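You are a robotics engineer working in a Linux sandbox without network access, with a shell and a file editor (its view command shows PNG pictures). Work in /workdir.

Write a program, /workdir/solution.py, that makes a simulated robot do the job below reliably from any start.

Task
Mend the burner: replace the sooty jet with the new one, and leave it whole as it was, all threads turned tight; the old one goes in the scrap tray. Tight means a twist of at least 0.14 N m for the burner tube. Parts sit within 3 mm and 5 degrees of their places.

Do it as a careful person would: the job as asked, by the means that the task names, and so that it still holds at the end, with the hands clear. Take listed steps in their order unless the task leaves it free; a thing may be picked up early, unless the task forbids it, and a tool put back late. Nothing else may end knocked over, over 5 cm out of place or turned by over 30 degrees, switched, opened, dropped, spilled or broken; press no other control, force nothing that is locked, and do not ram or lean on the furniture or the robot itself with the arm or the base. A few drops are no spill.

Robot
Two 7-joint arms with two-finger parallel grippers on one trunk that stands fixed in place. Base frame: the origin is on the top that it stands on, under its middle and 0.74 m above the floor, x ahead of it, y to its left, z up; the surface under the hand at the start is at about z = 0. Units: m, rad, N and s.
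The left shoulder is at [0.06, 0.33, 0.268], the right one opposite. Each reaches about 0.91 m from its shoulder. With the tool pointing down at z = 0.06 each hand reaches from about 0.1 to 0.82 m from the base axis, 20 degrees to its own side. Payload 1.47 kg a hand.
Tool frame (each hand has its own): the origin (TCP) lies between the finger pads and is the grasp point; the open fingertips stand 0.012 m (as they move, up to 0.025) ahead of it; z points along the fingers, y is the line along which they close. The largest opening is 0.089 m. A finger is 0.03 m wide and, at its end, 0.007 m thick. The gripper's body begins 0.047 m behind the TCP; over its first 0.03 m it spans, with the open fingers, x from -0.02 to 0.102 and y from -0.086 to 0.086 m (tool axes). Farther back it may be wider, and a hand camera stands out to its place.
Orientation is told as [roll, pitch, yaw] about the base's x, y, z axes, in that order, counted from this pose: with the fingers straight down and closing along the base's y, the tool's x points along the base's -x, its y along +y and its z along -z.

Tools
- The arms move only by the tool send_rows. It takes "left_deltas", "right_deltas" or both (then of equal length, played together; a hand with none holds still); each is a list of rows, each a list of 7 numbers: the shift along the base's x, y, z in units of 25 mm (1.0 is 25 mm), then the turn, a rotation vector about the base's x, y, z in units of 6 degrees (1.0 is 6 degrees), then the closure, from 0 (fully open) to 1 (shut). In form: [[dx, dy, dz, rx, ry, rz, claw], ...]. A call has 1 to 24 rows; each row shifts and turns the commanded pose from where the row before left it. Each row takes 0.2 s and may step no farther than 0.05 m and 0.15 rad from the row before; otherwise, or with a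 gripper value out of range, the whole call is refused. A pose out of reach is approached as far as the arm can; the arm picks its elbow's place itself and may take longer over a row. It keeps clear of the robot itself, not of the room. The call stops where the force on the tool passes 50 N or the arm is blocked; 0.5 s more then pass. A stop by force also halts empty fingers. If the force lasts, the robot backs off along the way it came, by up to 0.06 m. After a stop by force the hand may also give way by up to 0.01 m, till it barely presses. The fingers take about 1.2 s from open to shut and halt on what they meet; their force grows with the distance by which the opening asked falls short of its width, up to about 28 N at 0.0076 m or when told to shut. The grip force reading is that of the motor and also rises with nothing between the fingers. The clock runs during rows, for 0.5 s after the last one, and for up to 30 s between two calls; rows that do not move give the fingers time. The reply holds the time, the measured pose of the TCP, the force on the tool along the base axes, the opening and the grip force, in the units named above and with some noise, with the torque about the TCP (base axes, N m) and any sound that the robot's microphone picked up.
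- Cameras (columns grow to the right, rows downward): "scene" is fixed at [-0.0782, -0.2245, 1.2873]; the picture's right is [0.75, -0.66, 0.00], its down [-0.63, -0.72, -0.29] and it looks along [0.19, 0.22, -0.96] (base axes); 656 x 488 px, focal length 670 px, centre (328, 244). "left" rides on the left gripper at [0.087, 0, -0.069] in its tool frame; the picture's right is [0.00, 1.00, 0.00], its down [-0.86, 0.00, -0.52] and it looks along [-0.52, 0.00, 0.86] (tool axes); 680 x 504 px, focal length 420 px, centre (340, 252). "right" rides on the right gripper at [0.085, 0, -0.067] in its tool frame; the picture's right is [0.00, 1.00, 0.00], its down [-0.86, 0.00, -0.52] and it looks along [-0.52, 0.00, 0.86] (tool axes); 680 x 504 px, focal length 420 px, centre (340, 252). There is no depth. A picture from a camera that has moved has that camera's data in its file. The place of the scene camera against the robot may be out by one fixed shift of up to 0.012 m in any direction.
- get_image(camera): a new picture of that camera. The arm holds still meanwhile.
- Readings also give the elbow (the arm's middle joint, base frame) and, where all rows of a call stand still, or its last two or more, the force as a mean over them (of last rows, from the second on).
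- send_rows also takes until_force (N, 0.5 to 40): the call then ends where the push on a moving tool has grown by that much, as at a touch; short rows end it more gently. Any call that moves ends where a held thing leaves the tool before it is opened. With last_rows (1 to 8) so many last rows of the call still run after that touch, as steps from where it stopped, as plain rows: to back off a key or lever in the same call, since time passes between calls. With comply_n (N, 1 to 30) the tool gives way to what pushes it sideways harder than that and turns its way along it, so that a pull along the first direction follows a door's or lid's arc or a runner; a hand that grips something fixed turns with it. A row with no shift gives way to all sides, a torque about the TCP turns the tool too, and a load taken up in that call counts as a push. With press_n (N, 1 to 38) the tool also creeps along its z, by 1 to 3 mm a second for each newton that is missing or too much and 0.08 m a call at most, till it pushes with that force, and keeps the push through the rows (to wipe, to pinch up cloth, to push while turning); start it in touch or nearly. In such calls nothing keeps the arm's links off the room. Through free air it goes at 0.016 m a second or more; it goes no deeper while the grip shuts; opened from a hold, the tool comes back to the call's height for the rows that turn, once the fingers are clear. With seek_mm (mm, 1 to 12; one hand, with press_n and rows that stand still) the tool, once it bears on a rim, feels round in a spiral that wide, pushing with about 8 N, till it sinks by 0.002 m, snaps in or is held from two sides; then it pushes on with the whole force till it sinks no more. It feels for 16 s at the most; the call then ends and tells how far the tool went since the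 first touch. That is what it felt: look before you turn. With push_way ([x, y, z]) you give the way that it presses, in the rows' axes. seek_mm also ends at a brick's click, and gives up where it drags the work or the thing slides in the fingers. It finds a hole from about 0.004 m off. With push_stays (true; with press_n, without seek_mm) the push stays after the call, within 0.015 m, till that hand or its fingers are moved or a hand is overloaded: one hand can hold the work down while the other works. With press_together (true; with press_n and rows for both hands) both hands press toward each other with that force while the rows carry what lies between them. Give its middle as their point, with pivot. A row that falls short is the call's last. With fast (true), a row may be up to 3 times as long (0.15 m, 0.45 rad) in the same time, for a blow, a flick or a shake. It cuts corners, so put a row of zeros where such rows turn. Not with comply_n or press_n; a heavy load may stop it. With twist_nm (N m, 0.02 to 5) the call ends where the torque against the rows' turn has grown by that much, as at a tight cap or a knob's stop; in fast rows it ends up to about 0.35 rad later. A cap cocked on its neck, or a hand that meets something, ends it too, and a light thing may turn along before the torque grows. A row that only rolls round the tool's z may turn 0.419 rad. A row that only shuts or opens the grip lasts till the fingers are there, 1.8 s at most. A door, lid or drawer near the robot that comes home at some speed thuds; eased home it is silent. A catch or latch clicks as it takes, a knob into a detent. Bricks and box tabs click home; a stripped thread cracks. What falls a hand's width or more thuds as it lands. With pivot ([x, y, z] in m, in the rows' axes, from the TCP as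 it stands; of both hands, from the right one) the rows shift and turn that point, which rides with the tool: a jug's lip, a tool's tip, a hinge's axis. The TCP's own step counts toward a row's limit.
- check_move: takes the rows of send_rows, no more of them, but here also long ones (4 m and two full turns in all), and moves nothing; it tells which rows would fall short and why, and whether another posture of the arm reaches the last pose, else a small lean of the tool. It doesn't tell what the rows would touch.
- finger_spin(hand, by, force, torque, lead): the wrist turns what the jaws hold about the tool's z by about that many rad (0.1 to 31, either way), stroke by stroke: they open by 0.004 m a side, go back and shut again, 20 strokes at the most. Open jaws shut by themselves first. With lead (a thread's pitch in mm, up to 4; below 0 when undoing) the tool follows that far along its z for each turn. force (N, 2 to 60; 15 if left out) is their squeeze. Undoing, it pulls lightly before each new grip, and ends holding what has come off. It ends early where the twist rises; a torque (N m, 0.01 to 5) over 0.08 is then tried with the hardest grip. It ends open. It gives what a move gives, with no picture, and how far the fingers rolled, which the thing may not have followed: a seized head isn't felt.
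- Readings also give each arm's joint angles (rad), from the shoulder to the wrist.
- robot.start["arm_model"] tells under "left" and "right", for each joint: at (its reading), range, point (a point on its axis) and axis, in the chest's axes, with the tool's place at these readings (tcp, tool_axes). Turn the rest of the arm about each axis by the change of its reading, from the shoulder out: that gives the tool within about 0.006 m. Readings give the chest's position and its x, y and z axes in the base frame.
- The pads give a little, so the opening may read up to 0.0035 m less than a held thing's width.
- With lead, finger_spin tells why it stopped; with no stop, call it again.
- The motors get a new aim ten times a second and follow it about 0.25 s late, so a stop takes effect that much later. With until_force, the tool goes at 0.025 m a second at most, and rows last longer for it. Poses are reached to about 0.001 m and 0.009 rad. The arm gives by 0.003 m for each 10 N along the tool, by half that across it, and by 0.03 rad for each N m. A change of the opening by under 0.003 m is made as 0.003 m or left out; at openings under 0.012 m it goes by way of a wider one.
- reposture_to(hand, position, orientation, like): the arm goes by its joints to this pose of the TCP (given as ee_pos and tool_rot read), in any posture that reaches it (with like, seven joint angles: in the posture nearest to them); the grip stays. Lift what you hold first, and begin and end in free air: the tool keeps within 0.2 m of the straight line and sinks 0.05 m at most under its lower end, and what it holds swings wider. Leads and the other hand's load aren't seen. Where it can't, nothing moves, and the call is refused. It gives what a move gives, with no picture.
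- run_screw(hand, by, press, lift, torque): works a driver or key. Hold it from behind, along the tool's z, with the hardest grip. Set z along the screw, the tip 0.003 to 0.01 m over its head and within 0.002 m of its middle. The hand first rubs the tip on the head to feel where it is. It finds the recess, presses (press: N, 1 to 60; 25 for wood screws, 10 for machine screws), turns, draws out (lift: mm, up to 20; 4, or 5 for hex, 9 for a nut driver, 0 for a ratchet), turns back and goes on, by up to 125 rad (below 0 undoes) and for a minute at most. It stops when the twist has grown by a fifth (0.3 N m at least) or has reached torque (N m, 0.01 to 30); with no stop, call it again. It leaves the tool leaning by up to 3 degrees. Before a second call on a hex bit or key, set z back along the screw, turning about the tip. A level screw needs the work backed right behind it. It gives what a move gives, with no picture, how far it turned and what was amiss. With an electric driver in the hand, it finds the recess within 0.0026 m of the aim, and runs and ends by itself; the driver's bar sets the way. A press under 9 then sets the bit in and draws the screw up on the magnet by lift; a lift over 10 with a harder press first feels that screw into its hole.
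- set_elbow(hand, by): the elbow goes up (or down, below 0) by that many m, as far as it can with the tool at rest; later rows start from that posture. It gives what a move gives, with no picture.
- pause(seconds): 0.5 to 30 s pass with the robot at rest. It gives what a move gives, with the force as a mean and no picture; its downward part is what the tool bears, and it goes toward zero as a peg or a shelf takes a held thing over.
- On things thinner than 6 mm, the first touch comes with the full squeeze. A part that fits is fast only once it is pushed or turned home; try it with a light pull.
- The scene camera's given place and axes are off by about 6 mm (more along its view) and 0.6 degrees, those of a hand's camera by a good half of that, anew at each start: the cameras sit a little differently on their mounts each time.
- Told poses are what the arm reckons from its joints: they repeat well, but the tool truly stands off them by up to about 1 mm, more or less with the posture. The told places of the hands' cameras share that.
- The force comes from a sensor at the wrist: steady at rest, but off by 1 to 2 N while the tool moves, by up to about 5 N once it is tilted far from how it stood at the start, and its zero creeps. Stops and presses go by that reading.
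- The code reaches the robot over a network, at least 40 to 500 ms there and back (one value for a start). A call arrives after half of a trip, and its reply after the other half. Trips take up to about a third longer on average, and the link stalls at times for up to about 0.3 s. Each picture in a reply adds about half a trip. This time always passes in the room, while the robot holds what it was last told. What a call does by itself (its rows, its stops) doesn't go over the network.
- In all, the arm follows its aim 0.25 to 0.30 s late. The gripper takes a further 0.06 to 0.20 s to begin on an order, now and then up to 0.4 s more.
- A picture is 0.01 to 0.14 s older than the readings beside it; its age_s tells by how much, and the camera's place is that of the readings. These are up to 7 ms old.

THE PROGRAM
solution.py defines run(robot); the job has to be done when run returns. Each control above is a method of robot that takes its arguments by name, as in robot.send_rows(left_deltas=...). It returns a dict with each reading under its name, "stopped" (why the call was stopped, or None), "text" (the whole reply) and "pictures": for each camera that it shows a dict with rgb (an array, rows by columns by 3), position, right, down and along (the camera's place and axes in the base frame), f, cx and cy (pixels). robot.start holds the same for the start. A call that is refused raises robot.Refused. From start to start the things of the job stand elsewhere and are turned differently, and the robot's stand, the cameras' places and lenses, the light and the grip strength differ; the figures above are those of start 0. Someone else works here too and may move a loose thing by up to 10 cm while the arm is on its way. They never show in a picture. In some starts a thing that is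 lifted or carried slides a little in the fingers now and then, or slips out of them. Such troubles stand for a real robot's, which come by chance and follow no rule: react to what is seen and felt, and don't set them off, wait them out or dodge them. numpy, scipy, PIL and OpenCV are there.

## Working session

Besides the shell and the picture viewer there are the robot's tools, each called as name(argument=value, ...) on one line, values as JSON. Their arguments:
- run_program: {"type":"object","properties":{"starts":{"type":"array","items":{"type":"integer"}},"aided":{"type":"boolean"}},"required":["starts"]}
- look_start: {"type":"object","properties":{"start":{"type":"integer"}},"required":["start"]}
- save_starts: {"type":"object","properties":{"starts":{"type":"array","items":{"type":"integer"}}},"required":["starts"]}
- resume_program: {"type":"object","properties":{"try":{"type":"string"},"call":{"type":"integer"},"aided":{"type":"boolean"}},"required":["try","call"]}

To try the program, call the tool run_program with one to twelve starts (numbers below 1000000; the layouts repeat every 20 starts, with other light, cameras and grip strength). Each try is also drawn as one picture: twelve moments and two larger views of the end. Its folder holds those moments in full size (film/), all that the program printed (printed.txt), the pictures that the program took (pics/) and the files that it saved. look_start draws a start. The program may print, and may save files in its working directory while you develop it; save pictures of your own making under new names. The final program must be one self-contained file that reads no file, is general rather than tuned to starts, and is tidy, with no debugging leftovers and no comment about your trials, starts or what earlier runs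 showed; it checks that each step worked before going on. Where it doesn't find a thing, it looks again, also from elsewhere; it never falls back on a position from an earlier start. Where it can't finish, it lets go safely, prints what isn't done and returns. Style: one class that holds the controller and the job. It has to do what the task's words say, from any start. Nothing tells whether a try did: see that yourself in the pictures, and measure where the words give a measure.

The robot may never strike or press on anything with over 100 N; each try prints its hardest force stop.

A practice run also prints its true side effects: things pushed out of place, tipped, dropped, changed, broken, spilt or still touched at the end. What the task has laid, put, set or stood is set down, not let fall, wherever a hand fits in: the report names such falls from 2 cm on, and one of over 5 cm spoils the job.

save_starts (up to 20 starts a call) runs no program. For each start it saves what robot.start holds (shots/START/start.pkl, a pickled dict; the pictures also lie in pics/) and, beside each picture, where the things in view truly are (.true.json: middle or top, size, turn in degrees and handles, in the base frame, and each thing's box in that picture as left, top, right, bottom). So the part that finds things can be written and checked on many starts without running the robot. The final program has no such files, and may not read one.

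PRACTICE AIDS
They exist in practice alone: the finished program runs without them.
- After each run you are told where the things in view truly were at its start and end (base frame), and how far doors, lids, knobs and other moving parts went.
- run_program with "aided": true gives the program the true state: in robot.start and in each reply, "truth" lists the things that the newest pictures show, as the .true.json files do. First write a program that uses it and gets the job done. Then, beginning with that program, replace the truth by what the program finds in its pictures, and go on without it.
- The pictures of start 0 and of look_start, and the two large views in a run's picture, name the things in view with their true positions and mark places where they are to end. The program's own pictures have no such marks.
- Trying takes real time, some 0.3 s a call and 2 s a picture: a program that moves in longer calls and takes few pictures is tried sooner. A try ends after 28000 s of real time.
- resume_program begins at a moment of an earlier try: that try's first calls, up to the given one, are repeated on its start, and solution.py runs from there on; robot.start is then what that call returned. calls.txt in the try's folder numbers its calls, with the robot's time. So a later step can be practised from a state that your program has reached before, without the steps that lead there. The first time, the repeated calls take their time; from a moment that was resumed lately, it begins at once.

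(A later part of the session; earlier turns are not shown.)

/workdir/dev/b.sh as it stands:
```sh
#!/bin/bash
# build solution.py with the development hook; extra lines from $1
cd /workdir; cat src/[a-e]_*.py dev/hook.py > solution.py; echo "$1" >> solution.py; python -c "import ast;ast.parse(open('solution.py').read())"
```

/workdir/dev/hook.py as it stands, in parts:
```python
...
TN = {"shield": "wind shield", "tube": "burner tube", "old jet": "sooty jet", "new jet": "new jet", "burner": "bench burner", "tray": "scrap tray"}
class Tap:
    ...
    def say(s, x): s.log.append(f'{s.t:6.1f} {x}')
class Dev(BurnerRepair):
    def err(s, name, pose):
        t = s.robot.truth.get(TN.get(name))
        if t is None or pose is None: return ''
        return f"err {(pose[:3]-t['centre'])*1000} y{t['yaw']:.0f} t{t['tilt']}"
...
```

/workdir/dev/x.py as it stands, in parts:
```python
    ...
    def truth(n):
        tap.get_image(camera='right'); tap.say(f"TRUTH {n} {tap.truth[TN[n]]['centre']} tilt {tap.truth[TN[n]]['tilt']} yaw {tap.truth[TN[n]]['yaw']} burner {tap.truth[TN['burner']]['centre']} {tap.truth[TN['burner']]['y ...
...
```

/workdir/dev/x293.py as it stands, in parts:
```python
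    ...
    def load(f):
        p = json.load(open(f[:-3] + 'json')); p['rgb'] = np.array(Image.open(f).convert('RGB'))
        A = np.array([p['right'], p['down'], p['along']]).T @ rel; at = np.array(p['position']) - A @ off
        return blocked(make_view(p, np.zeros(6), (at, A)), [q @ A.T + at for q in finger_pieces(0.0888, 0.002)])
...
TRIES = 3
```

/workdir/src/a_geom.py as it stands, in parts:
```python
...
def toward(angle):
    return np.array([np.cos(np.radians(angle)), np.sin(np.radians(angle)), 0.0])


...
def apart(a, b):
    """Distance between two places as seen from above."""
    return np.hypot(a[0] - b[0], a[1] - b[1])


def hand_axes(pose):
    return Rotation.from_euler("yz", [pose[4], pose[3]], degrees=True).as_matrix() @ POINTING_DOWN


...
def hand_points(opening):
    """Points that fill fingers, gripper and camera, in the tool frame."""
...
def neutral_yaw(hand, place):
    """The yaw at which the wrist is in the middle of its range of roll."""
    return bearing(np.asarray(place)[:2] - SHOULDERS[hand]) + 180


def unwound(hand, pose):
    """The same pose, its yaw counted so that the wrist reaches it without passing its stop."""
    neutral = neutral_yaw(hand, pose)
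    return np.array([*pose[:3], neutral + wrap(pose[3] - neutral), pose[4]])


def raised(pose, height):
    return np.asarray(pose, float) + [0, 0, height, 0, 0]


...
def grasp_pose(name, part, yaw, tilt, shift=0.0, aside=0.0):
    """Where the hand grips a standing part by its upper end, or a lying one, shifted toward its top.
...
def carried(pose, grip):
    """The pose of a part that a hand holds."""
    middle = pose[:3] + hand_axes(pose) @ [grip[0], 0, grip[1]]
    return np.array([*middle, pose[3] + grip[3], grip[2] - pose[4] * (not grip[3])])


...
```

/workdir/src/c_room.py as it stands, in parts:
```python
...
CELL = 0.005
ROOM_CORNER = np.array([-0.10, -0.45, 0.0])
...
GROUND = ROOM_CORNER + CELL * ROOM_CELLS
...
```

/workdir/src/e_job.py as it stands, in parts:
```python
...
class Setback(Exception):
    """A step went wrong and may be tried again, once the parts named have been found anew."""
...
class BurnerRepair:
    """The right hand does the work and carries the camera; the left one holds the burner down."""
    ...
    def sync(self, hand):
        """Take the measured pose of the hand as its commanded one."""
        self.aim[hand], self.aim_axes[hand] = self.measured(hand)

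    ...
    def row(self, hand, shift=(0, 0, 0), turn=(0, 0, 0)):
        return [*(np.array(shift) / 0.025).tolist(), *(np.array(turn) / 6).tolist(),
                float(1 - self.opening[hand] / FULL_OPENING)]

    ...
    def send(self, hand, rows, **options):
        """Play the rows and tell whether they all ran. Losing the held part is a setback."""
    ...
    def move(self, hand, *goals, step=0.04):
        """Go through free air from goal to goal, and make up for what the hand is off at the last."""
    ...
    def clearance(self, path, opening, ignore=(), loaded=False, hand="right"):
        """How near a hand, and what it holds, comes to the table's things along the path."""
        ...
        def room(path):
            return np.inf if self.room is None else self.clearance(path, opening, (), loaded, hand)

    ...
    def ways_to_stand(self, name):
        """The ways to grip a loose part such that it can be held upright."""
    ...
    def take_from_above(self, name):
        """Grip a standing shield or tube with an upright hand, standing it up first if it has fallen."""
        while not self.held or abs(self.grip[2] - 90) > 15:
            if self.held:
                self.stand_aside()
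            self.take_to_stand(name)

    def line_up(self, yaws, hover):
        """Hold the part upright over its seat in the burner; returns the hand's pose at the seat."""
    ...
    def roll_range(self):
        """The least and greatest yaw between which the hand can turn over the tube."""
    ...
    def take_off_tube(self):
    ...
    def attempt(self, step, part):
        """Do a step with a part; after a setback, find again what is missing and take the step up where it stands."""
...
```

```bash
cd /workdir; cut -c1-220 runs/085_start293/log.txt; cat runs/085_start293/calls.txt | tail -45 | head -8
```

```text
   0.0 # peaks burner [590. 405.] 0.44; [240. 140.] 0.38; [325. 145.] 0.23; [ 230. -220.] 0.22;
   0.0 # survey burner [236.2 146.6  38.    0.   90. ] q=0.72 
   0.0 # calibrated burner [235.9 146.3  38.    0.   90. ] q=0.67 
   0.0 # peaks tray [70. 80.] 0.54; [90. 65.] 0.53; [ 65. 105.] 0.51; [140.  90.] 0.32;
   0.0 # likely tray [87. 93.  9. -7. 90.] 0.40; [90. 81.  9. -6. 90.] 0.29; [79. 95.  9. 79. 90.] 0.28;
   0.0 # peaks new jet [275.  -5.] 0.59; [ 140. -210.] 0.20; [ 290. -210.] 0.18; [ 205. -285.] 0.16;
   0.0 ## step call 1
   0.0 #! dropped
 242.5 r n2 {'fast': True} p=[204.3 146.4 225.3] r=[-0.4  9.9  0. ] F=[0.1, 0.7, -0.1] Tz=0.0 op=0.0 q=[  17   14   57  107   -3   68 -105] el=545 
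 244.7 r n1  p=[204.7 146.1 224.4] r=[-0.4 10.   0. ] F=[0.1, 0.8, 0.0] Tz=0.01 op=88.3 q=[  17   14   57  107   -3   68 -105] el=545 
 244.7 pic 0
 248.4 r n13 {'fast': True} p=[231.9 138.8 229.4] r=[   0.1   30.1 -120. ] F=[0.2, 1.1, -0.8] Tz=-0.01 op=88.3 q=[ -1 -30  70 137  45  29 -21] el=531 
 248.4 pic 1
 248.4 # seat tube [236.6 144.  109.6   0.   90. ] q=0.26 err [-6.4 11.  -0.4] y-3 t20
 248.4 # askew tube [243.3 134.3 109.3 303.6  70.9] q=0.60 err [ 0.3  1.3 -0.7] y-3 t20
 255.0 r n22  p=[245.6 130.3 195.3] r=[-0.2  0.1  0.1] F=[0.1, 0.5, -0.4] Tz=-0.01 op=45.6 q=[  12   13   59  114  -13   60 -103] el=547 
 255.0 pic 2
 255.0 # confirm tube [242.1 134.8 109.3 303.6  70.9] q=0.64 err [-0.9  1.8 -0.7] y-3 t20
 255.9 r n1  p=[244.8 130.7 180.9] r=[-0.2  0.1  0.1] F=[0.3, 0.7, -0.4] Tz=-0.01 op=45.6 q=[  13   15   59  115  -14   58 -101] el=545 
 257.9 r n7 {'until_force': 3.0} p=[244.5 131.1 146.5] r=[-0.2  0.2  0.1] F=[0.0, 0.7, -0.7] Tz=-0.01 op=45.6 q=[ 16  18  56 117 -19  54 -98] el=537 
 259.3 r n1  p=[244.5 132.6 148. ] r=[0.2 0.1 0.1] F=[-0.1, 3.8, -0.8] Tz=-0.03 op=30.7 q=[ 15  18  56 117 -19  54 -98] el=537 
 267.9 r n19  p=[357.1 -66.3 103.4] r=[ -0.1 -10.8 -60. ] F=[0.3, 0.6, -2.2] Tz=-0.02 op=28.8 q=[-14   0  60 139 -15  45 -63] el=561 
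 270.3 r n15 {'until_force': 2.5} p=[357.6 -66.2  81.4] r=[ -0.1 -10.8 -59.9] F=[0.1, 0.5, -0.7] Tz=-0.01 op=28.8 q=[-13   6  59 140 -23  43 -57] el=557 stopped in row 9 (right hand): the force on the tool changed by as 
 271.4 r n1  p=[357.6 -66.2  81.4] r=[ -0.1 -10.8 -59.9] F=[0.1, 0.9, -1.2] Tz=-0.02 op=45.6 q=[-13   6  59 140 -23  43 -57] el=557 
 272.4 r n2  p=[357.1 -66.9 129. ] r=[  0.  -10.8 -59.9] F=[0.2, 0.4, -0.9] Tz=-0.02 op=45.6 q=[-13  -6  59 138  -6  48 -70] el=562 
 273.2 r n1  p=[357.7 -65.6 129.5] r=[ -0.1 -10.8 -59.9] F=[0.1, 0.7, -0.9] Tz=-0.03 op=45.6 q=[-14  -6  59 138  -7  48 -70] el=562 
 273.2 pic 3
 273.2 # confirm tube [361.  -70.8  40.  300.1  90. ] q=0.76 err [0.  1.2 0. ] y-84 t0
 274.4 r n2  p=[361.3 -70.  127.3] r=[  0.3   0.  -60.1] F=[0.2, 0.6, -0.9] Tz=-0.01 op=45.6 q=[-11  -8  52 141   9  45 -86] el=563 
 275.2 r n1  p=[361.  -71.1 126.1] r=[ -0.3   0.2 -60.2] F=[0.0, 0.7, -0.7] Tz=-0.01 op=45.6 q=[-11  -8  52 140   9  45 -86] el=563 
 275.2 pic 4
 275.2 # confirm tube [361.2 -71.   40.  300.1  90. ] q=0.78 err [0.2 1.  0. ] y-84 t0
 276.1 r n1  p=[360.9 -71.1 113. ] r=[ -0.4   0.3 -60.2] F=[0.0, 0.5, -0.6] Tz=-0.01 op=45.6 q=[-12  -5  52 141   7  42 -84] el=563 
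 278.1 r n7 {'until_force': 3.0} p=[360.7 -71.1  77.8] r=[ -0.3   0.2 -60.2] F=[0.0, 0.7, -0.5] Tz=0.0 op=45.6 q=[-12   3  52 143  -3  36 -77] el=559 
 279.4 r n1  p=[360.6 -71.1  77.8] r=[ -0.4   0.3 -60.2] F=[0.0, 0.8, -0.2] Tz=-0.01 op=28.3 q=[-12   3  52 143  -3  36 -77] el=559 
 281.7 r n5  p=[379.5 -60.3 102. ] r=[ -0.5   0.3 -34.9] F=[0.0, 0.6, -1.9] Tz=-0.01 op=28.3 q=[ -12    3   52  137   -4   41 -102] el=559 
 282.4 r n1  p=[379.8 -59.6 102.3] r=[  0.    0.2 -35. ] F=[0.1, 0.6, -1.9] Tz=-0.01 op=28.3 q=[ -12    3   52  138   -3   41 -103] el=559 
 285.2 r n16 {'until_force': 2.5} p=[380.  -59.4  77.9] r=[  0.    0.2 -35. ] F=[0.0, 0.4, -0.5] Tz=-0.01 op=28.3 q=[-10   8  50 138 -10  37 -98] el=553 stopped in row 11 (right hand): the force on the tool changed by as
 286.4 r n1  p=[380.  -59.4  77.9] r=[  0.    0.2 -35. ] F=[0.2, 0.4, -0.7] Tz=-0.01 op=46.4 q=[-10   8  50 138 -10  37 -98] el=553 
 287.3 r n2  p=[379.3 -60.  126. ] r=[  0.2   0.6 -35. ] F=[0.1, 0.1, -0.9] Tz=-0.01 op=46.4 q=[ -12   -2   52  137    3   45 -107] el=562 
 288.1 r n1  p=[380.1 -58.8 126.3] r=[  0.2   0.1 -35. ] F=[0.1, 0.7, -0.9] Tz=-0.01 op=46.4 q=[ -12   -2   52  136    2   45 -106] el=562 
 288.1 pic 5
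 288.1 # confirm tube [381.2 -58.8  40.  325.   90. ] q=0.76 err [0.2 1.2 0. ] y-58 t0
169 219.7 s send_rows
170 220.7 s pause
171 222.1 s send_rows
172 223.1 s pause
173 224.0 s check_move
174 226.0 s send_rows
175 226.1 s get_image
176 240.9 s check_move
```

```bash
cd /workdir && cat > /tmp/t.py <<'EOF'
import sys,pickle,glob,time
exec(''.join(open(f).read() for f in sorted(glob.glob('/workdir/src/[a-e]_*.py'))))
np.set_printoptions(suppress=True, precision=3, linewidth=200)
s=BurnerRepair.__new__(BurnerRepair); d=pickle.load(open('runs/085_start293/state_step.pkl','rb')); s.__dict__.update(d); s.room=s.room.astype(float)
s.parts['tube']=np.array([.2433,.1343,.1093,303.6,70.9]); s.setbacks=1
for w in s.ways_to_stand('tube')+[(0,0)]:
    g=unwound('right',grasp_pose('tube',s.parts['tube'],*w)); 
    pts=hand_points(0.046)@hand_axes(g).T+g[:3]
    cells = np.clip(np.round((pts - ROOM_CORNER) / CELL).astype(int), 0, np.array(s.room.shape) - 1); r=s.room[tuple(cells.T)]
    print(w,g,g[3]-neutral_yaw('right',g),s.clearance([g],0.046,('tube',)),r.min(),pts[r.argmin()], s.clearance([raised(g,u) for u in (.02,.05,.1)],0.046,('tube',)))
import matplotlib; matplotlib.use('Agg'); import matplotlib.pyplot as plt
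plt.imshow(s.heights.T,origin='lower',extent=[GROUND[0,0,0],GROUND[-1,-1,0],GROUND[0,0,1],GROUND[-1,-1,1]]); plt.colorbar(); plt.savefig('/tmp/h.png')
EOF
python /tmp/t.py
```

```text
(np.float64(303.6), np.float64(19.099999999999994)) [  0.25    0.124   0.146 303.6    19.1  ] 56.350516701505114 -0.0025005340576171875 -0.0025005340576171875 [0.313 0.143 0.155] -0.0025005340576171875
(np.float64(483.6), np.float64(-19.099999999999994)) [  0.25    0.124   0.146 123.6   -19.1  ] -123.64948329849489 -0.0025005340576171875 -0.0025005340576171875 [0.313 0.143 0.155] -0.0025005340576171875
(0, 0) [  0.246   0.13    0.147 360.      0.   ] 111.977251692685 0.0279083251953125 0.0279083251953125 [0.286 0.142 0.287] 0.0279083251953125Traceback (most recent call last):
  File "/tmp/t.py", line 11, in <module>
    import matplotlib; matplotlib.use('Agg'); import matplotlib.pyplot as plt
    ^^^^^^^^^^^^^^^^^
ModuleNotFoundError: No module named 'matplotlib'
```

```bash
cd /workdir && for f in $(grep -l "slipped" runs/0[4-7]*/log.txt); do if ! grep -q CHAOS $f; then python - "$f" <<'EOF'
import sys,re
L=open(sys.argv[1]).read().split('\n')
for i,l in enumerate(L):
    if 'slipped' in l and '#!' in l:
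        prev=[x for x in L[max(0,i-8):i] if ' p=[' in x][-2:]
        step=[x for x in L[:i] if '## ' in x][-1].split()[2]
        nxt=[x for x in L[i:] if re.search('# (find|askew|seat)',x)]
        print(sys.argv[1][5:18],step,l.split('#!')[1][:16], [ (x.split()[0],x.split()[2],re.search(r'p=\[[^\]]*\]',x).group(0)) for x in prev])
EOF
fi; done; cat dev/xdrop.py
```

```text
055_start168/ put_shield_back  the shield slip [('360.3', 'n1', 'p=[411.8 150.2  78.2]'), ('362.8', 'n10', 'p=[372.6 119.  233.1]')]
064_start178/ fit_new_jet  the new jet sli [('206.7', 'n1', 'p=[364.6   0.3  28.8]'), ('214.6', 'n17', 'p=[300.9 215.1 166. ]')]
064_start179/ take_off_shield  the shield slip [('65.1', 'n1', 'p=[284.7  45.5 137. ]'), ('67.9', 'n15', 'p=[272.9  41.6 244.9]')]
064_start179/ scrap_old_jet  the old jet sli [('226.8', 'n1', 'p=[213.5 203.8  83. ]'), ('229.5', 'n13', 'p=[347.9 177.4 212.2]')]
065_start0/lo take_off_shield  the shield slip [('62.4', 'n1', 'p=[284.2  46.7 136.8]'), ('64.8', 'n12', 'p=[284.2  46.1 242.4]')]
065_start0/lo take_off_tube  the tube slippe [('165.8', 'n0', 'p=[283.3  43.9 156.5]'), ('168.3', 'n7', 'p=[228.  -20.7 120.9]')]
065_start103/ fit_new_jet  the new jet sli [('239.0', 'n1', 'p=[ 321.6 -105.1   32.6]'), ('243.2', 'n24', 'p=[ 321.4 -106.7  117.5]')]
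065_start116/ put_shield_back  the shield slip [('353.2', 'n1', 'p=[228.5 120.1  77.9]'), ('355.7', 'n9', 'p=[267.9 128.6 238.2]')]
065_start162/ take_off_shield  the shield slip [('60.1', 'n1', 'p=[234.6  94.1 135.6]'), ('63.0', 'n12', 'p=[225.   85.7 242.1]')]
065_start168/ take_off_shield  the shield slip [('68.7', 'n1', 'p=[283.5  44.8 135.1]'), ('71.6', 'n11', 'p=[280.   44.7 241.4]')]
065_start173/ take_off_tube  the tube slippe [('192.3', 'n0', 'p=[234.1 143.  157.3]'), ('195.4', 'n20', 'p=[235.4 141.9 336.1]')]
071_start200/ take_off_tube  the tube slippe [('143.2', 'n0', 'p=[283.9  44.  157.9]'), ('146.3', 'n15', 'p=[254.2  -6.1 180.9]')]
071_start210/ fit_new_jet  the new jet sli [('281.2', 'n1', 'p=[ 391.7 -179.6   28.4]'), ('288.0', 'n24', 'p=[ 390.1 -151.3  132.2]')]
074_start262/ fit_new_jet  the new jet sli [('358.5', 'n1', 'p=[324.8 -19.4  29.3]'), ('361.0', 'n21', 'p=[322.7 -15.7 129.3]')]
074_start262/ put_shield_back  the shield slip [('664.6', 'n1', 'p=[160.8  30.8  78.3]'), ('667.9', 'n9', 'p=[207.7  68.8 240.7]')]
074_start263/ screw_on_tube  the tube slippe [('311.9', 'n1', 'p=[219.9 -28.4  78.4]'), ('314.3', 'n7', 'p=[256.3  14.  190.2]')]

class Dev(Dev):
    def fit_new_jet(s):
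        for k in range(NDROP):
            name = ('old jet', 'new jet')[k % 2]
            def drop():
                if not s.held and not s.pick(name, s.ways_to_lift(name), least=-0.004 - 0.002 * s.setbacks): raise Setback('no pick', name)
                far, side = RNG.uniform(*FAR), RNG.uniform(0, 360)
                spot = s.parts['burner'][:3] * [1, 1, 0] + far * toward(side)
                poses = [raised(s.resting(spot, yaw + RNG.uniform(0, 30), 0), 0.08) for yaw in RNG.permutation(list(YAWS))[:4]]
                goal = s.choose('right', poses, 0.028, 0.02)
                if goal is None: raise Setback('no drop pose')
                s.travel('right', goal); s.parts[name] = carried(goal, s.grip)
                s.release('right', name); s.move('right', raised(goal, 0.04))
            state = {'n': 0}
            def seek():
                if not state['n']: state['n'] = 1; raise Setback('dropped', name)
            def lay():
                if s.held or s.parts[name][2] > 0.012 and not s.in_tray(s.parts[name]) or apart(s.parts[name], s.parts['burner']) < 0.06: s.lay_anew(name)
            for f in (drop, seek, lay):
                def g():
                    try: f()
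                    except Setback as e: s.robot.say(f'#! {e}'); raise
                ok = BurnerRepair.attempt(s, g, name)
                t = s.robot.truth.get(TN[name]); b = s.robot.truth['bench burner']['centre']
                if f is seek: print(name, 'found' if ok else 'LOST', 'r', round(1000 * apart(t['centre'], b)), 'z', t['centre'][2], 'tilt', t['tilt'], s.err(name, s.parts.get(name)) if ok else '', name in s.fitted)
                if not ok: raise KeyboardInterrupt
                if name in s.fitted: raise KeyboardInterrupt
        raise KeyboardInterrupt
```

```bash
cd /workdir && cat > dev/xdrop2.py <<'EOF'

class Dev(Dev):
    def scrap_old_jet(s):
        name = 'tube'
        for k in range(NDROP):
            def drop():
                s.take_from_above(name)
                low, high = s.roll_range()
                seat = s.line_up(np.arange(high, low, -45), hover=0.050)
                h = RNG.uniform(0.024, 0.06); far = RNG.uniform(0, 0.003 if h < 0.036 else 0.012); side = RNG.uniform(0, 360)
                goal = raised(seat, h) + [*(far * toward(side)), 0, 0]
                s.move('right', raised(goal, 0.05 - h), goal)
                s.parts[name] = carried(goal, s.grip); s.held = None; s.opening['right'] = 0.046
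                v = RNG.uniform(0, 0.008) * (h > 0.036)
                s.send('right', [s.row('right', [*(v * toward(side)[:2]), 0.003])] * 2 + [s.row('right', [0, 0, 0.015])] * 4); s.sync('right')
                s.robot.say(f'#! dropped h {h:.3f} far {far:.3f} v {v:.3f}')
            state = {'n': 0}
            def seek():
                if not state['n']: state['n'] = 1; raise Setback('dropped', name)
            def lay():
                s.screwed_on = -40; s.take_off_tube()
            for f in (drop, seek, lay):
                def g():
                    try: f()
                    except Setback as e: s.robot.say(f'#! {e}'); raise
                ok = BurnerRepair.attempt(s, g, name)
                t = s.robot.truth.get(TN[name]); b = s.robot.truth['bench burner']['centre']
                if f is seek: print('found' if ok else 'LOST', 'r', round(1000 * apart(t['centre'], b)), 'z', t['centre'][2], 'tilt', t['tilt'], s.err(name, s.parts.get(name)) if ok else '', name in s.fitted)
                if not ok: print('FAILED', f.__name__); raise KeyboardInterrupt
        raise KeyboardInterrupt
NDROP = 5; TRIES = 4
EOF
dev/b.sh "$(cat dev/xdrop2.py)"
```

```text
(no output)
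```

run_program(starts=[260,261,264,265,266,267,268,269,270,271,289,292], aided=true)

```text
start 260: the program ran to its end; ended at 684 s after 438 calls; force stops 0; side effects: none; picture: runs/086_start260/film.png
truly, at the start (base frame, m): wind shield middle [0.285, 0.045, 0.109], turned -90.0 degrees; new jet middle [0.113, -0.131, 0.006], turned -45.0 degrees; burner tube middle [0.285, 0.045, 0.104], turned -90.0 degrees; scrap tray top [0.215, 0.205, 0.004], turned -90.0 degrees; burner leaflet middle [0.538, 0.105, 0.133], turned -84.0 degrees; small gas can middle [0.265, -0.235, 0.07], turned -90.0 degrees; bench burner middle [0.285, 0.045, 0.038], turned -90.0 degrees; scrap tray middle [0.215, 0.205, 0.009], turned -90.0 degrees; refill leaflet middle [0.564, -0.445, 0.133], turned -90.0 degrees
truly, at the end (base frame, m): wind shield middle [0.17, 0.03, 0.051], turned -65.0 degrees; new jet middle [0.113, -0.131, 0.006], turned -45.0 degrees; burner tube middle [0.235, -0.03, 0.04], turned -152.0 degrees; sooty jet middle [0.28, 0.041, 0.081], turned -62.0 degrees; scrap tray top [0.215, 0.205, 0.004], turned -90.0 degrees; bench burner middle [0.28, 0.041, 0.038], turned -62.0 degrees; scrap tray middle [0.215, 0.205, 0.009], turned -90.0 degrees; burner leaflet middle [0.542, 0.105, 0.133], turned -84.0 degrees
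Setback: dropped.
found r 0 z 0.109 tilt 0  True
Setback: dropped.
found r 0 z 0.109 tilt 0  True
Setback: dropped.
found r 138 z 0.028 tilt 111 err [ 0.5  3.4 -0.1] y-85 t111 False
Setback: dropped.
found r 0 z 0.109 tilt 0  True
Setback: dropped.
found r 13 z 0.11 tilt 20 err [ 2.2  1.1 -0.2] y-125 t20 False
t 683.3

start 261: the program ran to its end; ended at 450 s after 301 calls; force stops 0; side effects: none; picture: runs/086_start261/film.png
truly, at the start (base frame, m): wind shield middle [0.335, 0.045, 0.109], turned -90.0 degrees; new jet middle [0.343, -0.051, 0.006], turned -127.0 degrees; burner tube middle [0.335, 0.045, 0.104], turned -90.0 degrees; scrap tray top [0.265, 0.205, 0.004], turned -90.0 degrees; bench burner middle [0.335, 0.045, 0.038], turned -90.0 degrees; burner leaflet middle [0.574, 0.03, 0.133], turned -101.0 degrees; small gas can middle [0.315, -0.235, 0.07], turned -90.0 degrees; scrap tray middle [0.265, 0.205, 0.009], turned -90.0 degrees
truly, at the end (base frame, m): wind shield middle [0.222, 0.032, 0.051], turned -65.0 degrees; new jet middle [0.343, -0.051, 0.006], turned -127.0 degrees; burner tube middle [0.17, 0.083, 0.04], turned -7.0 degrees; sooty jet middle [0.326, 0.039, 0.081], turned -4.0 degrees; scrap tray top [0.265, 0.205, 0.004], turned -90.0 degrees; bench burner middle [0.326, 0.039, 0.038], turned -4.0 degrees; scrap tray middle [0.265, 0.205, 0.009], turned -90.0 degrees; small gas can middle [0.315, -0.235, 0.07], turned -90.0 degrees; burner leaflet middle [0.574, 0.03, 0.133], turned -101.0 degrees
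Setback: dropped.
found r 0 z 0.109 tilt 0  True
Setback: dropped.
found r 0 z 0.109 tilt 0  True
Setback: dropped.
found r 0 z 0.109 tilt 0  True
Setback: dropped.
found r 12 z 0.11 tilt 19 err [-0.3 -0.4  0.6] y-2 t19 False
Setback: dropped.
found r 12 z 0.11 tilt 20 err [-1.7 -2.5  0.2] y-7 t20 False
t 449.2

start 264: the program ran to its end; ended at 793 s after 473 calls; force stops 0; side effects: none; picture: runs/086_start264/film.png
truly, at the start (base frame, m): wind shield middle [0.285, 0.045, 0.109], turned -90.0 degrees; new jet middle [0.079, -0.051, 0.006], turned -153.0 degrees; burner tube middle [0.285, 0.045, 0.104], turned -90.0 degrees; scrap tray top [0.215, 0.205, 0.004], turned -90.0 degrees; burner leaflet middle [0.53, 0.017, 0.133], turned -85.0 degrees; small gas can middle [0.265, -0.235, 0.07], turned -90.0 degrees; bench burner middle [0.285, 0.045, 0.038], turned -90.0 degrees; scrap tray middle [0.215, 0.205, 0.009], turned -90.0 degrees
truly, at the end (base frame, m): wind shield middle [0.309, -0.11, 0.051], turned -90.0 degrees; burner tube middle [0.179, 0.06, 0.04], turned -15.0 degrees; sooty jet middle [0.283, 0.041, 0.081], turned -73.0 degrees; scrap tray top [0.215, 0.205, 0.004], turned -90.0 degrees; bench burner middle [0.283, 0.041, 0.038], turned -73.0 degrees; scrap tray middle [0.215, 0.205, 0.009], turned -90.0 degrees; burner leaflet middle [0.53, 0.017, 0.133], turned -85.0 degrees; thumbtack middle [0.195, -0.315, 0.016], turned -90.0 degrees; thumbtack middle [0.195, -0.355, 0.016], turned -90.0 degrees
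Setback: dropped.
found r 0 z 0.109 tilt 0  True
Setback: dropped.
found r 185 z 0.016 tilt 92 err [-1.  -0.5 -0.5] y97 t92 False
Setback: dropped.
found r 0 z 0.109 tilt 0  True
Setback: dropped.
found r 174 z 0.016 tilt 92 err [-0.7  0.5  3.7] y143 t92 False
Setback: dropped.
found r 0 z 0.109 tilt 0  True
t 792.8

start 265: the program ran to its end; ended at 429 s after 310 calls; force stops 0; side effects: none; picture: runs/086_start265/film.png
truly, at the start (base frame, m): wind shield middle [0.335, 0.045, 0.109], turned -90.0 degrees; new jet middle [0.366, -0.157, 0.006], turned 160.0 degrees; burner tube middle [0.335, 0.045, 0.104], turned -90.0 degrees; scrap tray top [0.21, -0.001, 0.004], turned 19.0 degrees; small gas can middle [0.315, -0.235, 0.07], turned -90.0 degrees; bench burner middle [0.335, 0.045, 0.038], turned -90.0 degrees; burner leaflet middle [0.583, 0.115, 0.133], turned -81.0 degrees; refill leaflet middle [0.614, -0.445, 0.133], turned -90.0 degrees; thumbtack middle [0.245, -0.395, 0.016], turned -90.0 degrees; scrap tray middle [0.21, -0.001, 0.009], turned 19.0 degrees
truly, at the end (base frame, m): wind shield middle [0.2, 0.1, 0.051], turned -90.0 degrees; new jet middle [0.366, -0.157, 0.006], turned 160.0 degrees; burner tube middle [0.291, -0.008, 0.016], turned 32.0 degrees; sooty jet middle [0.335, 0.044, 0.081], turned -91.0 degrees; scrap tray top [0.209, -0.001, 0.004], turned 19.0 degrees; bench burner middle [0.336, 0.044, 0.038], turned -92.0 degrees; scrap tray middle [0.209, -0.001, 0.009], turned 19.0 degrees; burner leaflet middle [0.583, 0.115, 0.133], turned -81.0 degrees
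Setback: dropped.
found r 12 z 0.11 tilt 19 err [ 0.4  0.3 -0.1] y146 t19 False
Setback: dropped.
found r 13 z 0.11 tilt 21 err [ 1.7  2.1 -0.7] y-112 t21 False
Setback: the tube slipped out of the fingers.
Setback: dropped.
found r 15 z 0.109 tilt 23 err [ 1.8 -0.3 -0.2] y17 t23 False
Setback: the tube slipped out of the fingers.
Setback: the fingers met something on the way down to the tube.
Setback: the fingers met something on the way down to the tube.
Setback: the fingers met something on the way down to the tube.
FAILED lay
t 428.9

start 266: the program ran to its end; ended at 1038 s after 588 calls; force stops 0; side effects: none; picture: runs/086_start266/film.png
truly, at the start (base frame, m): wind shield middle [0.335, 0.145, 0.109], turned -90.0 degrees; new jet middle [0.066, 0.158, 0.006], turned 38.0 degrees; burner tube middle [0.335, 0.145, 0.104], turned -90.0 degrees; scrap tray top [0.265, 0.305, 0.004], turned -90.0 degrees; burner leaflet middle [0.509, 0.117, 0.133], turned -89.0 degrees; bench burner middle [0.335, 0.145, 0.038], turned -90.0 degrees; small gas can middle [0.315, -0.135, 0.07], turned -90.0 degrees; scrap tray middle [0.265, 0.305, 0.009], turned -90.0 degrees
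truly, at the end (base frame, m): wind shield middle [0.221, 0.1, 0.051], turned -90.0 degrees; new jet middle [0.066, 0.158, 0.006], turned 38.0 degrees; burner tube middle [0.351, 0.113, 0.108], turned -34.0 degrees; sooty jet middle [0.334, 0.142, 0.081], turned -91.0 degrees; scrap tray top [0.265, 0.305, 0.004], turned -90.0 degrees; bench burner middle [0.333, 0.143, 0.038], turned -91.0 degrees; burner leaflet middle [0.509, 0.117, 0.133], turned -89.0 degrees; scrap tray middle [0.265, 0.305, 0.009], turned -90.0 degrees; small gas can middle [0.315, -0.135, 0.07], turned -90.0 degrees
Setback: dropped.
Setback: the tube was not found.
Setback: the tube was not found.
Setback: the tube was not found.
LOST r 35 z 0.108 tilt 52  False
FAILED seek
t 1037.0

start 267: the program ran to its end; ended at 422 s after 294 calls; force stops 0; side effects: none; picture: runs/086_start267/film.png
truly, at the start (base frame, m): wind shield middle [0.335, 0.145, 0.109], turned -90.0 degrees; new jet middle [0.083, 0.141, 0.006], turned 170.0 degrees; burner tube middle [0.335, 0.145, 0.104], turned -90.0 degrees; scrap tray top [0.265, 0.305, 0.004], turned -90.0 degrees; burner leaflet middle [0.561, 0.114, 0.133], turned -90.0 degrees; bench burner middle [0.335, 0.145, 0.038], turned -90.0 degrees; small gas can middle [0.315, -0.135, 0.07], turned -90.0 degrees; scrap tray middle [0.265, 0.305, 0.009], turned -90.0 degrees
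truly, at the end (base frame, m): wind shield middle [0.231, 0.11, 0.051], turned -90.0 degrees; new jet middle [0.083, 0.141, 0.006], turned 170.0 degrees; burner tube middle [0.271, 0.068, 0.04], turned 171.0 degrees; sooty jet middle [0.335, 0.142, 0.081], turned -85.0 degrees; scrap tray top [0.265, 0.305, 0.004], turned -90.0 degrees; bench burner middle [0.336, 0.142, 0.038], turned -84.0 degrees; small gas can middle [0.315, -0.135, 0.07], turned -90.0 degrees; scrap tray middle [0.265, 0.305, 0.009], turned -90.0 degrees; burner leaflet middle [0.561, 0.114, 0.133], turned -90.0 degrees
Setback: dropped.
found r 12 z 0.11 tilt 19 err [-1.   0.9  1. ] y98 t19 False
Setback: dropped.
found r 10 z 0.11 tilt 16 err [-0.3  0.9 -0.4] y121 t16 False
Setback: dropped.
found r 0 z 0.109 tilt 0  True
Setback: dropped.
found r 0 z 0.109 tilt 0  True
Setback: dropped.
found r 22 z 0.111 tilt 33 err [-0.1  0.2  0.3] y175 t33 False
t 421.4

start 268: the program ran to its end; ended at 478 s after 304 calls; force stops 0; side effects: none; picture: runs/086_start268/film.png
truly, at the start (base frame, m): wind shield middle [0.285, 0.045, 0.109], turned -90.0 degrees; new jet middle [0.239, -0.144, 0.006], turned -164.0 degrees; burner tube middle [0.285, 0.045, 0.104], turned -90.0 degrees; scrap tray top [0.215, 0.205, 0.004], turned -90.0 degrees; burner leaflet middle [0.567, 0.129, 0.133], turned -86.0 degrees; small gas can middle [0.265, -0.235, 0.07], turned -90.0 degrees; scrap tray middle [0.215, 0.205, 0.009], turned -90.0 degrees; bench burner middle [0.285, 0.045, 0.038], turned -90.0 degrees; thumbtack middle [0.195, -0.315, 0.016], turned -90.0 degrees; thumbtack middle [0.195, -0.355, 0.016], turned -90.0 degrees
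truly, at the end (base frame, m): wind shield middle [0.171, 0.04, 0.051], turned -90.0 degrees; new jet middle [0.239, -0.144, 0.006], turned -164.0 degrees; burner tube middle [0.43, 0.051, 0.04], turned -63.0 degrees; sooty jet middle [0.283, 0.043, 0.082], turned -85.0 degrees; scrap tray top [0.215, 0.205, 0.004], turned -90.0 degrees; burner leaflet middle [0.567, 0.129, 0.133], turned -86.0 degrees; bench burner middle [0.283, 0.043, 0.038], turned -84.0 degrees; scrap tray middle [0.215, 0.205, 0.009], turned -90.0 degrees; small gas can middle [0.265, -0.235, 0.07], turned -90.0 degrees
Setback: dropped.
found r 14 z 0.11 tilt 22 err [-2.3  1.3  1. ] y175 t22 False
Setback: dropped.
found r 9 z 0.11 tilt 14 err [ 0.1  0.2 -0.2] y-5 t14 False
Setback: dropped.
found r 16 z 0.11 tilt 24 err [ 0.1 -0.5  0.7] y146 t24 False
Setback: dropped.
found r 0 z 0.109 tilt 0  True
Setback: dropped.
found r 0 z 0.109 tilt 0  True
t 477.9

start 269: the program ran to its end; ended at 567 s after 418 calls; force stops 0; side effects: none; picture: runs/086_start269/film.png
truly, at the start (base frame, m): wind shield middle [0.235, 0.145, 0.109], turned -90.0 degrees; new jet middle [0.208, 0.053, 0.006], turned -87.0 degrees; burner tube middle [0.235, 0.145, 0.104], turned -90.0 degrees; scrap tray top [0.105, 0.101, 0.004], turned 51.0 degrees; burner leaflet middle [0.477, 0.26, 0.133], turned -84.0 degrees; bench burner middle [0.235, 0.145, 0.038], turned -90.0 degrees; small gas can middle [0.215, -0.135, 0.07], turned -90.0 degrees; scrap tray middle [0.105, 0.101, 0.009], turned 51.0 degrees
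truly, at the end (base frame, m): wind shield middle [0.299, -0.059, 0.051], turned -90.0 degrees; new jet middle [0.208, 0.053, 0.006], turned -87.0 degrees; burner tube middle [0.181, -0.046, 0.04], turned -154.0 degrees; sooty jet middle [0.235, 0.141, 0.081], turned -78.0 degrees; scrap tray top [0.105, 0.101, 0.004], turned 51.0 degrees; small gas can middle [0.215, -0.135, 0.07], turned -90.0 degrees; thumbtack middle [0.145, -0.215, 0.016], turned -90.0 degrees; scrap tray middle [0.105, 0.101, 0.009], turned 51.0 degrees; bench burner middle [0.235, 0.14, 0.038], turned -79.0 degrees; thumbtack middle [0.145, -0.255, 0.016], turned -90.0 degrees; thumbtack middle [0.145, -0.295, 0.016], turned -90.0 degrees; burner leaflet middle [0.477, 0.26, 0.133], turned -84.0 degrees; refill leaflet middle [0.514, -0.345, 0.133], turned -90.0 degrees
Setback: dropped.
found r 0 z 0.109 tilt 0  True
Setback: dropped.
found r 13 z 0.11 tilt 20 err [ 2.2  1.  -1. ] y-67 t20 False
Setback: dropped.
found r 0 z 0.109 tilt 0  True
Setback: dropped.
found r 14 z 0.111 tilt 21 err [ 1.6  2.7 -1.1] y-177 t21 False
Setback: dropped.
found r 0 z 0.109 tilt 0  True
Setback: the tube slipped out of the fingers.
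t 566.8

start 270: the program ran to its end; ended at 420 s after 302 calls; force stops 0; side effects: none; picture: runs/086_start270/film.png
truly, at the start (base frame, m): wind shield middle [0.335, 0.095, 0.109], turned -90.0 degrees; new jet middle [0.387, -0.097, 0.006], turned -118.0 degrees; burner tube middle [0.335, 0.095, 0.104], turned -90.0 degrees; scrap tray top [0.208, 0.05, 0.004], turned -112.0 degrees; small gas can middle [0.315, -0.185, 0.07], turned -90.0 degrees; burner leaflet middle [0.567, 0.07, 0.133], turned -75.0 degrees; bench burner middle [0.335, 0.095, 0.038], turned -90.0 degrees; thumbtack middle [0.245, -0.265, 0.016], turned -90.0 degrees; thumbtack middle [0.245, -0.305, 0.016], turned -90.0 degrees; scrap tray middle [0.208, 0.05, 0.009], turned -112.0 degrees; thumbtack middle [0.245, -0.345, 0.016], turned -90.0 degrees
truly, at the end (base frame, m): wind shield middle [0.231, -0.12, 0.051], turned -115.0 degrees; burner tube middle [0.219, 0.12, 0.04], turned 166.0 degrees; sooty jet middle [0.333, 0.091, 0.081], turned -81.0 degrees; scrap tray top [0.208, 0.05, 0.004], turned -112.0 degrees; scrap tray middle [0.208, 0.05, 0.009], turned -112.0 degrees; bench burner middle [0.333, 0.091, 0.038], turned -80.0 degrees; burner leaflet middle [0.567, 0.07, 0.133], turned -75.0 degrees; thumbtack middle [0.245, -0.265, 0.016], turned -90.0 degrees
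Setback: dropped.
found r 0 z 0.109 tilt 0  True
Setback: dropped.
found r 21 z 0.112 tilt 32 err [-1.3 -1.8 -1.3] y49 t32 False
Setback: dropped.
found r 0 z 0.109 tilt 0  True
Setback: dropped.
found r 0 z 0.109 tilt 0  True
Setback: dropped.
found r 12 z 0.11 tilt 19 err [ 0.2 -0.5  0.4] y167 t19 False
t 419.5

start 271: the program ran to its end; ended at 917 s after 614 calls; force stops 0; side effects: none; picture: runs/086_start271/film.png
truly, at the start (base frame, m): wind shield middle [0.285, 0.045, 0.109], turned -90.0 degrees; new jet middle [0.19, 0.121, 0.006], turned -23.0 degrees; burner tube middle [0.285, 0.045, 0.104], turned -90.0 degrees; scrap tray top [0.215, 0.205, 0.004], turned -90.0 degrees; burner leaflet middle [0.531, 0.095, 0.133], turned -86.0 degrees; bench burner middle [0.285, 0.045, 0.038], turned -90.0 degrees; small gas can middle [0.265, -0.235, 0.07], turned -90.0 degrees; scrap tray middle [0.215, 0.205, 0.009], turned -90.0 degrees; thumbtack middle [0.195, -0.315, 0.016], turned -90.0 degrees
truly, at the end (base frame, m): wind shield middle [0.22, -0.021, 0.051], turned -115.0 degrees; new jet middle [0.19, 0.121, 0.006], turned -23.0 degrees; burner tube middle [0.427, -0.064, 0.016], turned -161.0 degrees; sooty jet middle [0.286, 0.041, 0.081], turned -88.0 degrees; scrap tray top [0.215, 0.205, 0.004], turned -90.0 degrees; small gas can middle [0.265, -0.235, 0.07], turned -90.0 degrees; thumbtack middle [0.195, -0.355, 0.016], turned -90.0 degrees; thumbtack middle [0.195, -0.395, 0.016], turned -90.0 degrees; thumbtack middle [0.195, -0.315, 0.016], turned -90.0 degrees; refill leaflet middle [0.564, -0.445, 0.133], turned -90.0 degrees; middling adapter nozzle middle [0.195, -0.44, 0.02], turned -90.0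 degrees; thick adapter nozzle middle [0.195, -0.48, 0.02], turned -90.0 degrees; empty lighter middle [0.337, -0.635, 0.007], turned 3.0 degrees; empty lighter middle [0.261, -0.635, 0.007], turned -5.0 degrees; empty lighter middle [0.199, -0.635, 0.007], turned 6.0 degrees
Setback: dropped.
found r 13 z 0.11 tilt 19 err [ 1.9 -0.3 -0.9] y169 t19 False
Setback: dropped.
found r 0 z 0.109 tilt 0  True
Setback: dropped.
found r 13 z 0.11 tilt 19 err [-1.1  2.9  0.3] y-144 t19 False
Setback: the tube slipped out of the fingers.
Setback: neither hand gets at the tube.
Setback: neither hand gets at the tube.
Setback: neither hand gets at the tube.
Setback: neither hand gets at the tube.
FAILED drop
t 916.9

start 289: the program ran to its end; ended at 419 s after 301 calls; force stops 0; side effects: none; picture: runs/086_start289/film.png
truly, at the start (base frame, m): wind shield middle [0.235, 0.145, 0.109], turned -90.0 degrees; new jet middle [0.208, 0.053, 0.006], turned -87.0 degrees; burner tube middle [0.235, 0.145, 0.104], turned -90.0 degrees; scrap tray top [0.105, 0.101, 0.004], turned 51.0 degrees; burner leaflet middle [0.477, 0.26, 0.133], turned -84.0 degrees; small gas can middle [0.215, -0.135, 0.07], turned -90.0 degrees; bench burner middle [0.235, 0.145, 0.038], turned -90.0 degrees; scrap tray middle [0.105, 0.101, 0.009], turned 51.0 degrees
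truly, at the end (base frame, m): wind shield middle [0.28, -0.05, 0.051], turned -90.0 degrees; new jet middle [0.208, 0.053, 0.006], turned -87.0 degrees; burner tube middle [0.359, 0.161, 0.04], turned -47.0 degrees; sooty jet middle [0.234, 0.142, 0.081], turned -77.0 degrees; scrap tray top [0.105, 0.101, 0.004], turned 51.0 degrees; bench burner middle [0.234, 0.143, 0.038], turned -77.0 degrees; burner leaflet middle [0.477, 0.26, 0.133], turned -84.0 degrees; scrap tray middle [0.105, 0.101, 0.009], turned 51.0 degrees; small gas can middle [0.215, -0.135, 0.07], turned -90.0 degrees
Setback: dropped.
found r 13 z 0.11 tilt 19 err [ 0.7  0.6 -0.5] y100 t19 False
Setback: dropped.
found r 0 z 0.109 tilt 0  True
Setback: dropped.
found r 10 z 0.11 tilt 15 err [ 0.1  0.  -0.6] y31 t15 False
Setback: dropped.
found r 13 z 0.11 tilt 20 err [-1.1  2.1  0.1] y35 t20 False
Setback: dropped.
found r 0 z 0.109 tilt 0  True
t 418.2

start 292: the program ran to its end; ended at 495 s after 255 calls; force stops 0; side effects: bn tank is still touched; picture: runs/086_start292/film.png
truly, at the start (base frame, m): wind shield middle [0.335, 0.095, 0.109], turned -90.0 degrees; new jet middle [0.237, 0.054, 0.006], turned 161.0 degrees; burner tube middle [0.335, 0.095, 0.104], turned -90.0 degrees; scrap tray top [0.265, 0.255, 0.004], turned -90.0 degrees; burner leaflet middle [0.523, 0.201, 0.133], turned -94.0 degrees; scrap tray middle [0.265, 0.255, 0.009], turned -90.0 degrees; small gas can middle [0.315, -0.185, 0.07], turned -90.0 degrees; bench burner middle [0.335, 0.095, 0.038], turned -90.0 degrees
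truly, at the end (base frame, m): wind shield middle [0.32, -0.109, 0.051], turned -140.0 degrees; new jet middle [0.237, 0.054, 0.006], turned 161.0 degrees; burner tube middle [0.337, 0.01, 0.016], turned -73.0 degrees; sooty jet middle [0.335, 0.095, 0.081], turned -90.0 degrees; scrap tray top [0.265, 0.255, 0.004], turned -90.0 degrees; bench burner middle [0.335, 0.095, 0.038], turned -90.0 degrees; small gas can middle [0.315, -0.185, 0.07], turned -90.0 degrees; scrap tray middle [0.265, 0.255, 0.009], turned -90.0 degrees; burner leaflet middle [0.526, 0.201, 0.133], turned -93.0 degrees; thumbtack middle [0.245, -0.265, 0.016], turned -90.0 degrees; thumbtack middle [0.245, -0.305, 0.016], turned -90.0 degrees; thumbtack middle [0.245, -0.345, 0.016], turned -90.0 degrees
Setback: dropped.
found r 84 z 0.016 tilt 92 err [ 0.3 -0.9 -0.5] y-73 t92 False
Setback: the fingers met something on the way down to the tube.
Setback: the fingers met something on the way down to the tube.
Setback: the fingers met something on the way down to the tube.
Setback: the fingers met something on the way down to the tube.
FAILED drop
t 494.5
```

```bash
cd /workdir; n=$(grep -n "dropped h" runs/086_start261/log.txt | head -1 | cut -d: -f1); sed -n "$n,+45p" runs/086_start261/log.txt | cut -c1-250
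```

```text
 194.9 #! dropped h 0.035 far 0.000 v 0.000
 194.9 #! dropped
 196.8 r n1 {'fast': True} p=[302.1  43.4 224.9] r=[-0.1 10.   0.1] F=[-0.3, 0.3, -0.2] Tz=0.0 op=45.5 q=[  23    0   30  116    8   70 -130] el=561 
 198.7 r n1  p=[302.2  43.4 224.8] r=[-0.1 10.   0.1] F=[-0.2, 0.4, -0.2] Tz=0.01 op=88.4 q=[  23    0   30  116    8   70 -130] el=561 
 198.7 pic 22
 201.6 r n6 {'fast': True} p=[334.3  75.  224.4] r=[ -0.1  10.  -89.9] F=[-0.5, -0.1, -0.4] Tz=-0.01 op=88.4 q=[ 22  -2  31 122   9  52 -42] el=562 
 201.6 pic 23
 201.6 # seat tube [333.6  43.2 110.    0.   90. ] q=0.78 err [-0.4 -0.8  1. ] y148 t0
 207.8 r n23  p=[334.2  42.9 190.9] r=[ -0.1   0.1 101.8] F=[-0.3, 0.1, -0.1] Tz=0.01 op=46.1 q=[ 22   1  32 122  -1  57 133] el=560 
 207.8 pic 24
 207.8 # confirm burner [333.5  43.4  38.    0.   90. ] q=0.79 err [-0.5 -0.6  0. ] y-91 t0
 209.2 r n1  p=[333.8  43.2 176.1] r=[  0.    0.1 101.8] F=[-0.3, 0.0, -0.1] Tz=0.01 op=46.1 q=[ 22   3  32 123  -2  54 133] el=559 
 211.4 r n7 {'until_force': 3.0} p=[333.9  43.6 141.9] r=[  0.    0.  101.8] F=[0.0, 0.4, -0.2] Tz=0.0 op=46.1 q=[ 23   6  31 126  -4  49 135] el=555 
 213.0 r n1  p=[334.1  43.3 141.5] r=[  0.    0.  101.8] F=[0.1, 0.4, -0.2] Tz=-0.01 op=28.4 q=[ 23   6  31 126  -4  49 135] el=555 
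 214.8 r n5 {'press_n': 10, 'comply_n': 2} p=[334.1  43.3 141.5] r=[ -0.1   0.  101.8] F=[-0.3, 1.0, 8.0] Tz=-0.01 op=28.4 q=[ 23   6  31 126  -4  49 135] el=555 
 215.9 r n12 {'press_n': 10, 'comply_n': 2, 'twist_nm': 0.3} p=[334.6  42.8 140.6] r=[  0.    0.  110.5] F=[1.0, 1.7, 0.1] Tz=-0.01 op=28.4 q=[ 23   6  31 126  -4  49 126] el=555 stopped in row 2 (right hand): the torque grew by the amount asked; the
 217.7 r n5 {'press_n': 20, 'comply_n': 2} p=[335.2  43.3 140.6] r=[ -0.1   0.  135.3] F=[-1.3, -2.0, 18.3] Tz=-0.05 op=28.4 q=[ 21   6  33 126  -4  49 102] el=555 
 220.8 r n11 {'press_n': 10, 'comply_n': 2, 'twist_nm': 0.3} p=[333.9  42.7 140.4] r=[0.4 0.1 5.7] F=[-0.9, 0.2, 10.1] Tz=-0.04 op=28.4 q=[   6    7   48  126   -7   49 -127] el=554 
 222.6 r n5 {'press_n': 1, 'comply_n': 2} p=[333.4  42.3 140.5] r=[ 0.6 -0.3  6. ] F=[0.1, 0.9, 3.6] Tz=0.0 op=28.4 q=[   6    7   49  127   -7   48 -127] el=555 
 224.0 r n3  p=[332.8  41.8 144. ] r=[ 0.2 -0.3  6. ] F=[1.2, 2.9, -2.9] Tz=0.01 op=28.4 q=[   6    6   49  127   -6   49 -127] el=555 
 225.2 r n0 {'seconds': 0.5} p=[332.9  41.9 144. ] r=[ 0.2 -0.3  6. ] F=[1.5, 3.0, -2.9] Tz=0.0 op=28.4 q=[   6    6   49  127   -6   49 -127] el=555 
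 225.2 # weight None None q=2.70 
 226.7 r n4  p=[332.8  40.4 154.2] r=[-0.1  0.   5.9] F=[-0.4, 0.2, -1.4] Tz=0.0 op=28.4 q=[   6    5   49  126   -5   51 -128] el=557 
 228.0 r n0 {'seconds': 0.5} p=[333.5  41.  154.5] r=[-0.1 -0.1  5.9] F=[-0.2, 0.2, -1.4] Tz=0.01 op=28.4 q=[   6    5   49  126   -5   51 -128] el=557 
 228.0 # weight None None q=1.20 
 231.9 r n10  p=[189.2 -41.9  95.5] r=[-0.2  0.  30.7] F=[-0.2, 0.6, -1.4] Tz=0.0 op=28.4 q=[  22  -23   47  157   25   42 -163] el=552 
 232.9 r n1  p=[190.3 -39.8  97.4] r=[-0.1 -0.5 31.1] F=[-0.2, 0.2, -1.4] Tz=0.0 op=28.4 q=[  22  -23   47  157   25   41 -164] el=552 
 235.8 r n15 {'until_force': 2.5} p=[190.5 -39.8  71.7] r=[-0.1 -0.4 31.1] F=[-0.4, -0.1, 0.0] Tz=0.0 op=28.4 q=[  20  -17   50  158   23   34 -162] el=558 stopped in row 11 (right hand): the force on the tool changed by as much as was asked; the com
 237.1 r n1  p=[190.5 -39.7  71.7] r=[-0.1 -0.4 31.1] F=[-0.2, 0.3, -0.1] Tz=0.01 op=46.4 q=[  20  -17   50  158   23   34 -162] el=558 
 238.3 r n2  p=[190.  -39.8 119.9] r=[-0.1 -0.5 31.2] F=[-0.5, 0.1, -0.7] Tz=0.0 op=46.4 q=[  24  -27   43  156   25   47 -164] el=547 
 238.3 pic 25
 238.3 # confirm tube [191.5 -39.3  40.  391.1  90. ] q=0.79 err [ 0.5 -0.3  0. ] y60 t0
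 240.1 r n1  p=[191.  -39.6 126.2] r=[ 0.4  0.2 30.1] F=[-0.5, 0.0, -0.3] Tz=0.0 op=46.4 q=[  24  -27   42  155   25   49 -164] el=546 
 240.1 pic 26
 240.1 # confirm tube [191.3 -39.4  40.  391.1  90. ] q=0.79 err [ 0.3 -0.4  0. ] y60 t0
 241.5 r n1  p=[190.5 -39.7 112.7] r=[ 0.3  0.2 30.1] F=[-0.3, 0.3, -0.2] Tz=0.0 op=46.4 q=[  24  -25   43  156   24   45 -163] el=550 
 243.6 r n7 {'until_force': 3.0} p=[190.9 -39.5  78.3] r=[ 0.3  0.2 30.1] F=[-0.4, 0.2, -0.1] Tz=0.01 op=46.4 q=[  22  -18   47  158   23   36 -161] el=558 
 245.2 r n1  p=[190.9 -39.5  78.4] r=[ 0.3  0.2 30.1] F=[-0.4, 0.2, 0.2] Tz=0.0 op=28.4 q=[  22  -18   47  158   23   36 -161] el=558 
 248.4 r n9  p=[332.8  43.7 192.1] r=[0.1 0.3 5.7] F=[-0.5, 0.3, -1.4] Tz=0.0 op=28.4 q=[   6    1   48  122   -1   57 -131] el=560 
 248.4 pic 27
 248.4 # grip tube [333.6  43.8 153.9 365.7  90. ] q=0.48 err [ 0.6 -0.2 -0.1] y36 t0 BEFORE err [ 0.2 -0.3 -0.3] y36 t0
 248.4 # confirm burner [334.4  42.7  38.    0.   90. ] q=0.69 err [-0.6 -1.3  0. ] y-89 t0
 249.8 r n1  p=[333.1  42.5 191.9] r=[0.1 0.3 5.8] F=[-0.3, 0.4, -1.2] Tz=0.01 op=28.4 q=[   6    1   48  122   -1   57 -131] el=560 
 251.0 r n2  p=[334.3  41.9 188.7] r=[0.1 0.3 5.8] F=[-0.3, 0.2, -1.1] Tz=0.01 op=28.4 q=[   6    2   48  122   -1   57 -131] el=560 
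 252.9 r n6  p=[337.3  39.6 255.4] r=[0.1 0.2 5.8] F=[-0.4, 0.0, -0.1] Tz=0.0 op=45.5 q=[   5   -3   47  115    3   67 -135] el=563 
 252.9 #! dropped h 0.047 far 0.001 v 0.002
```

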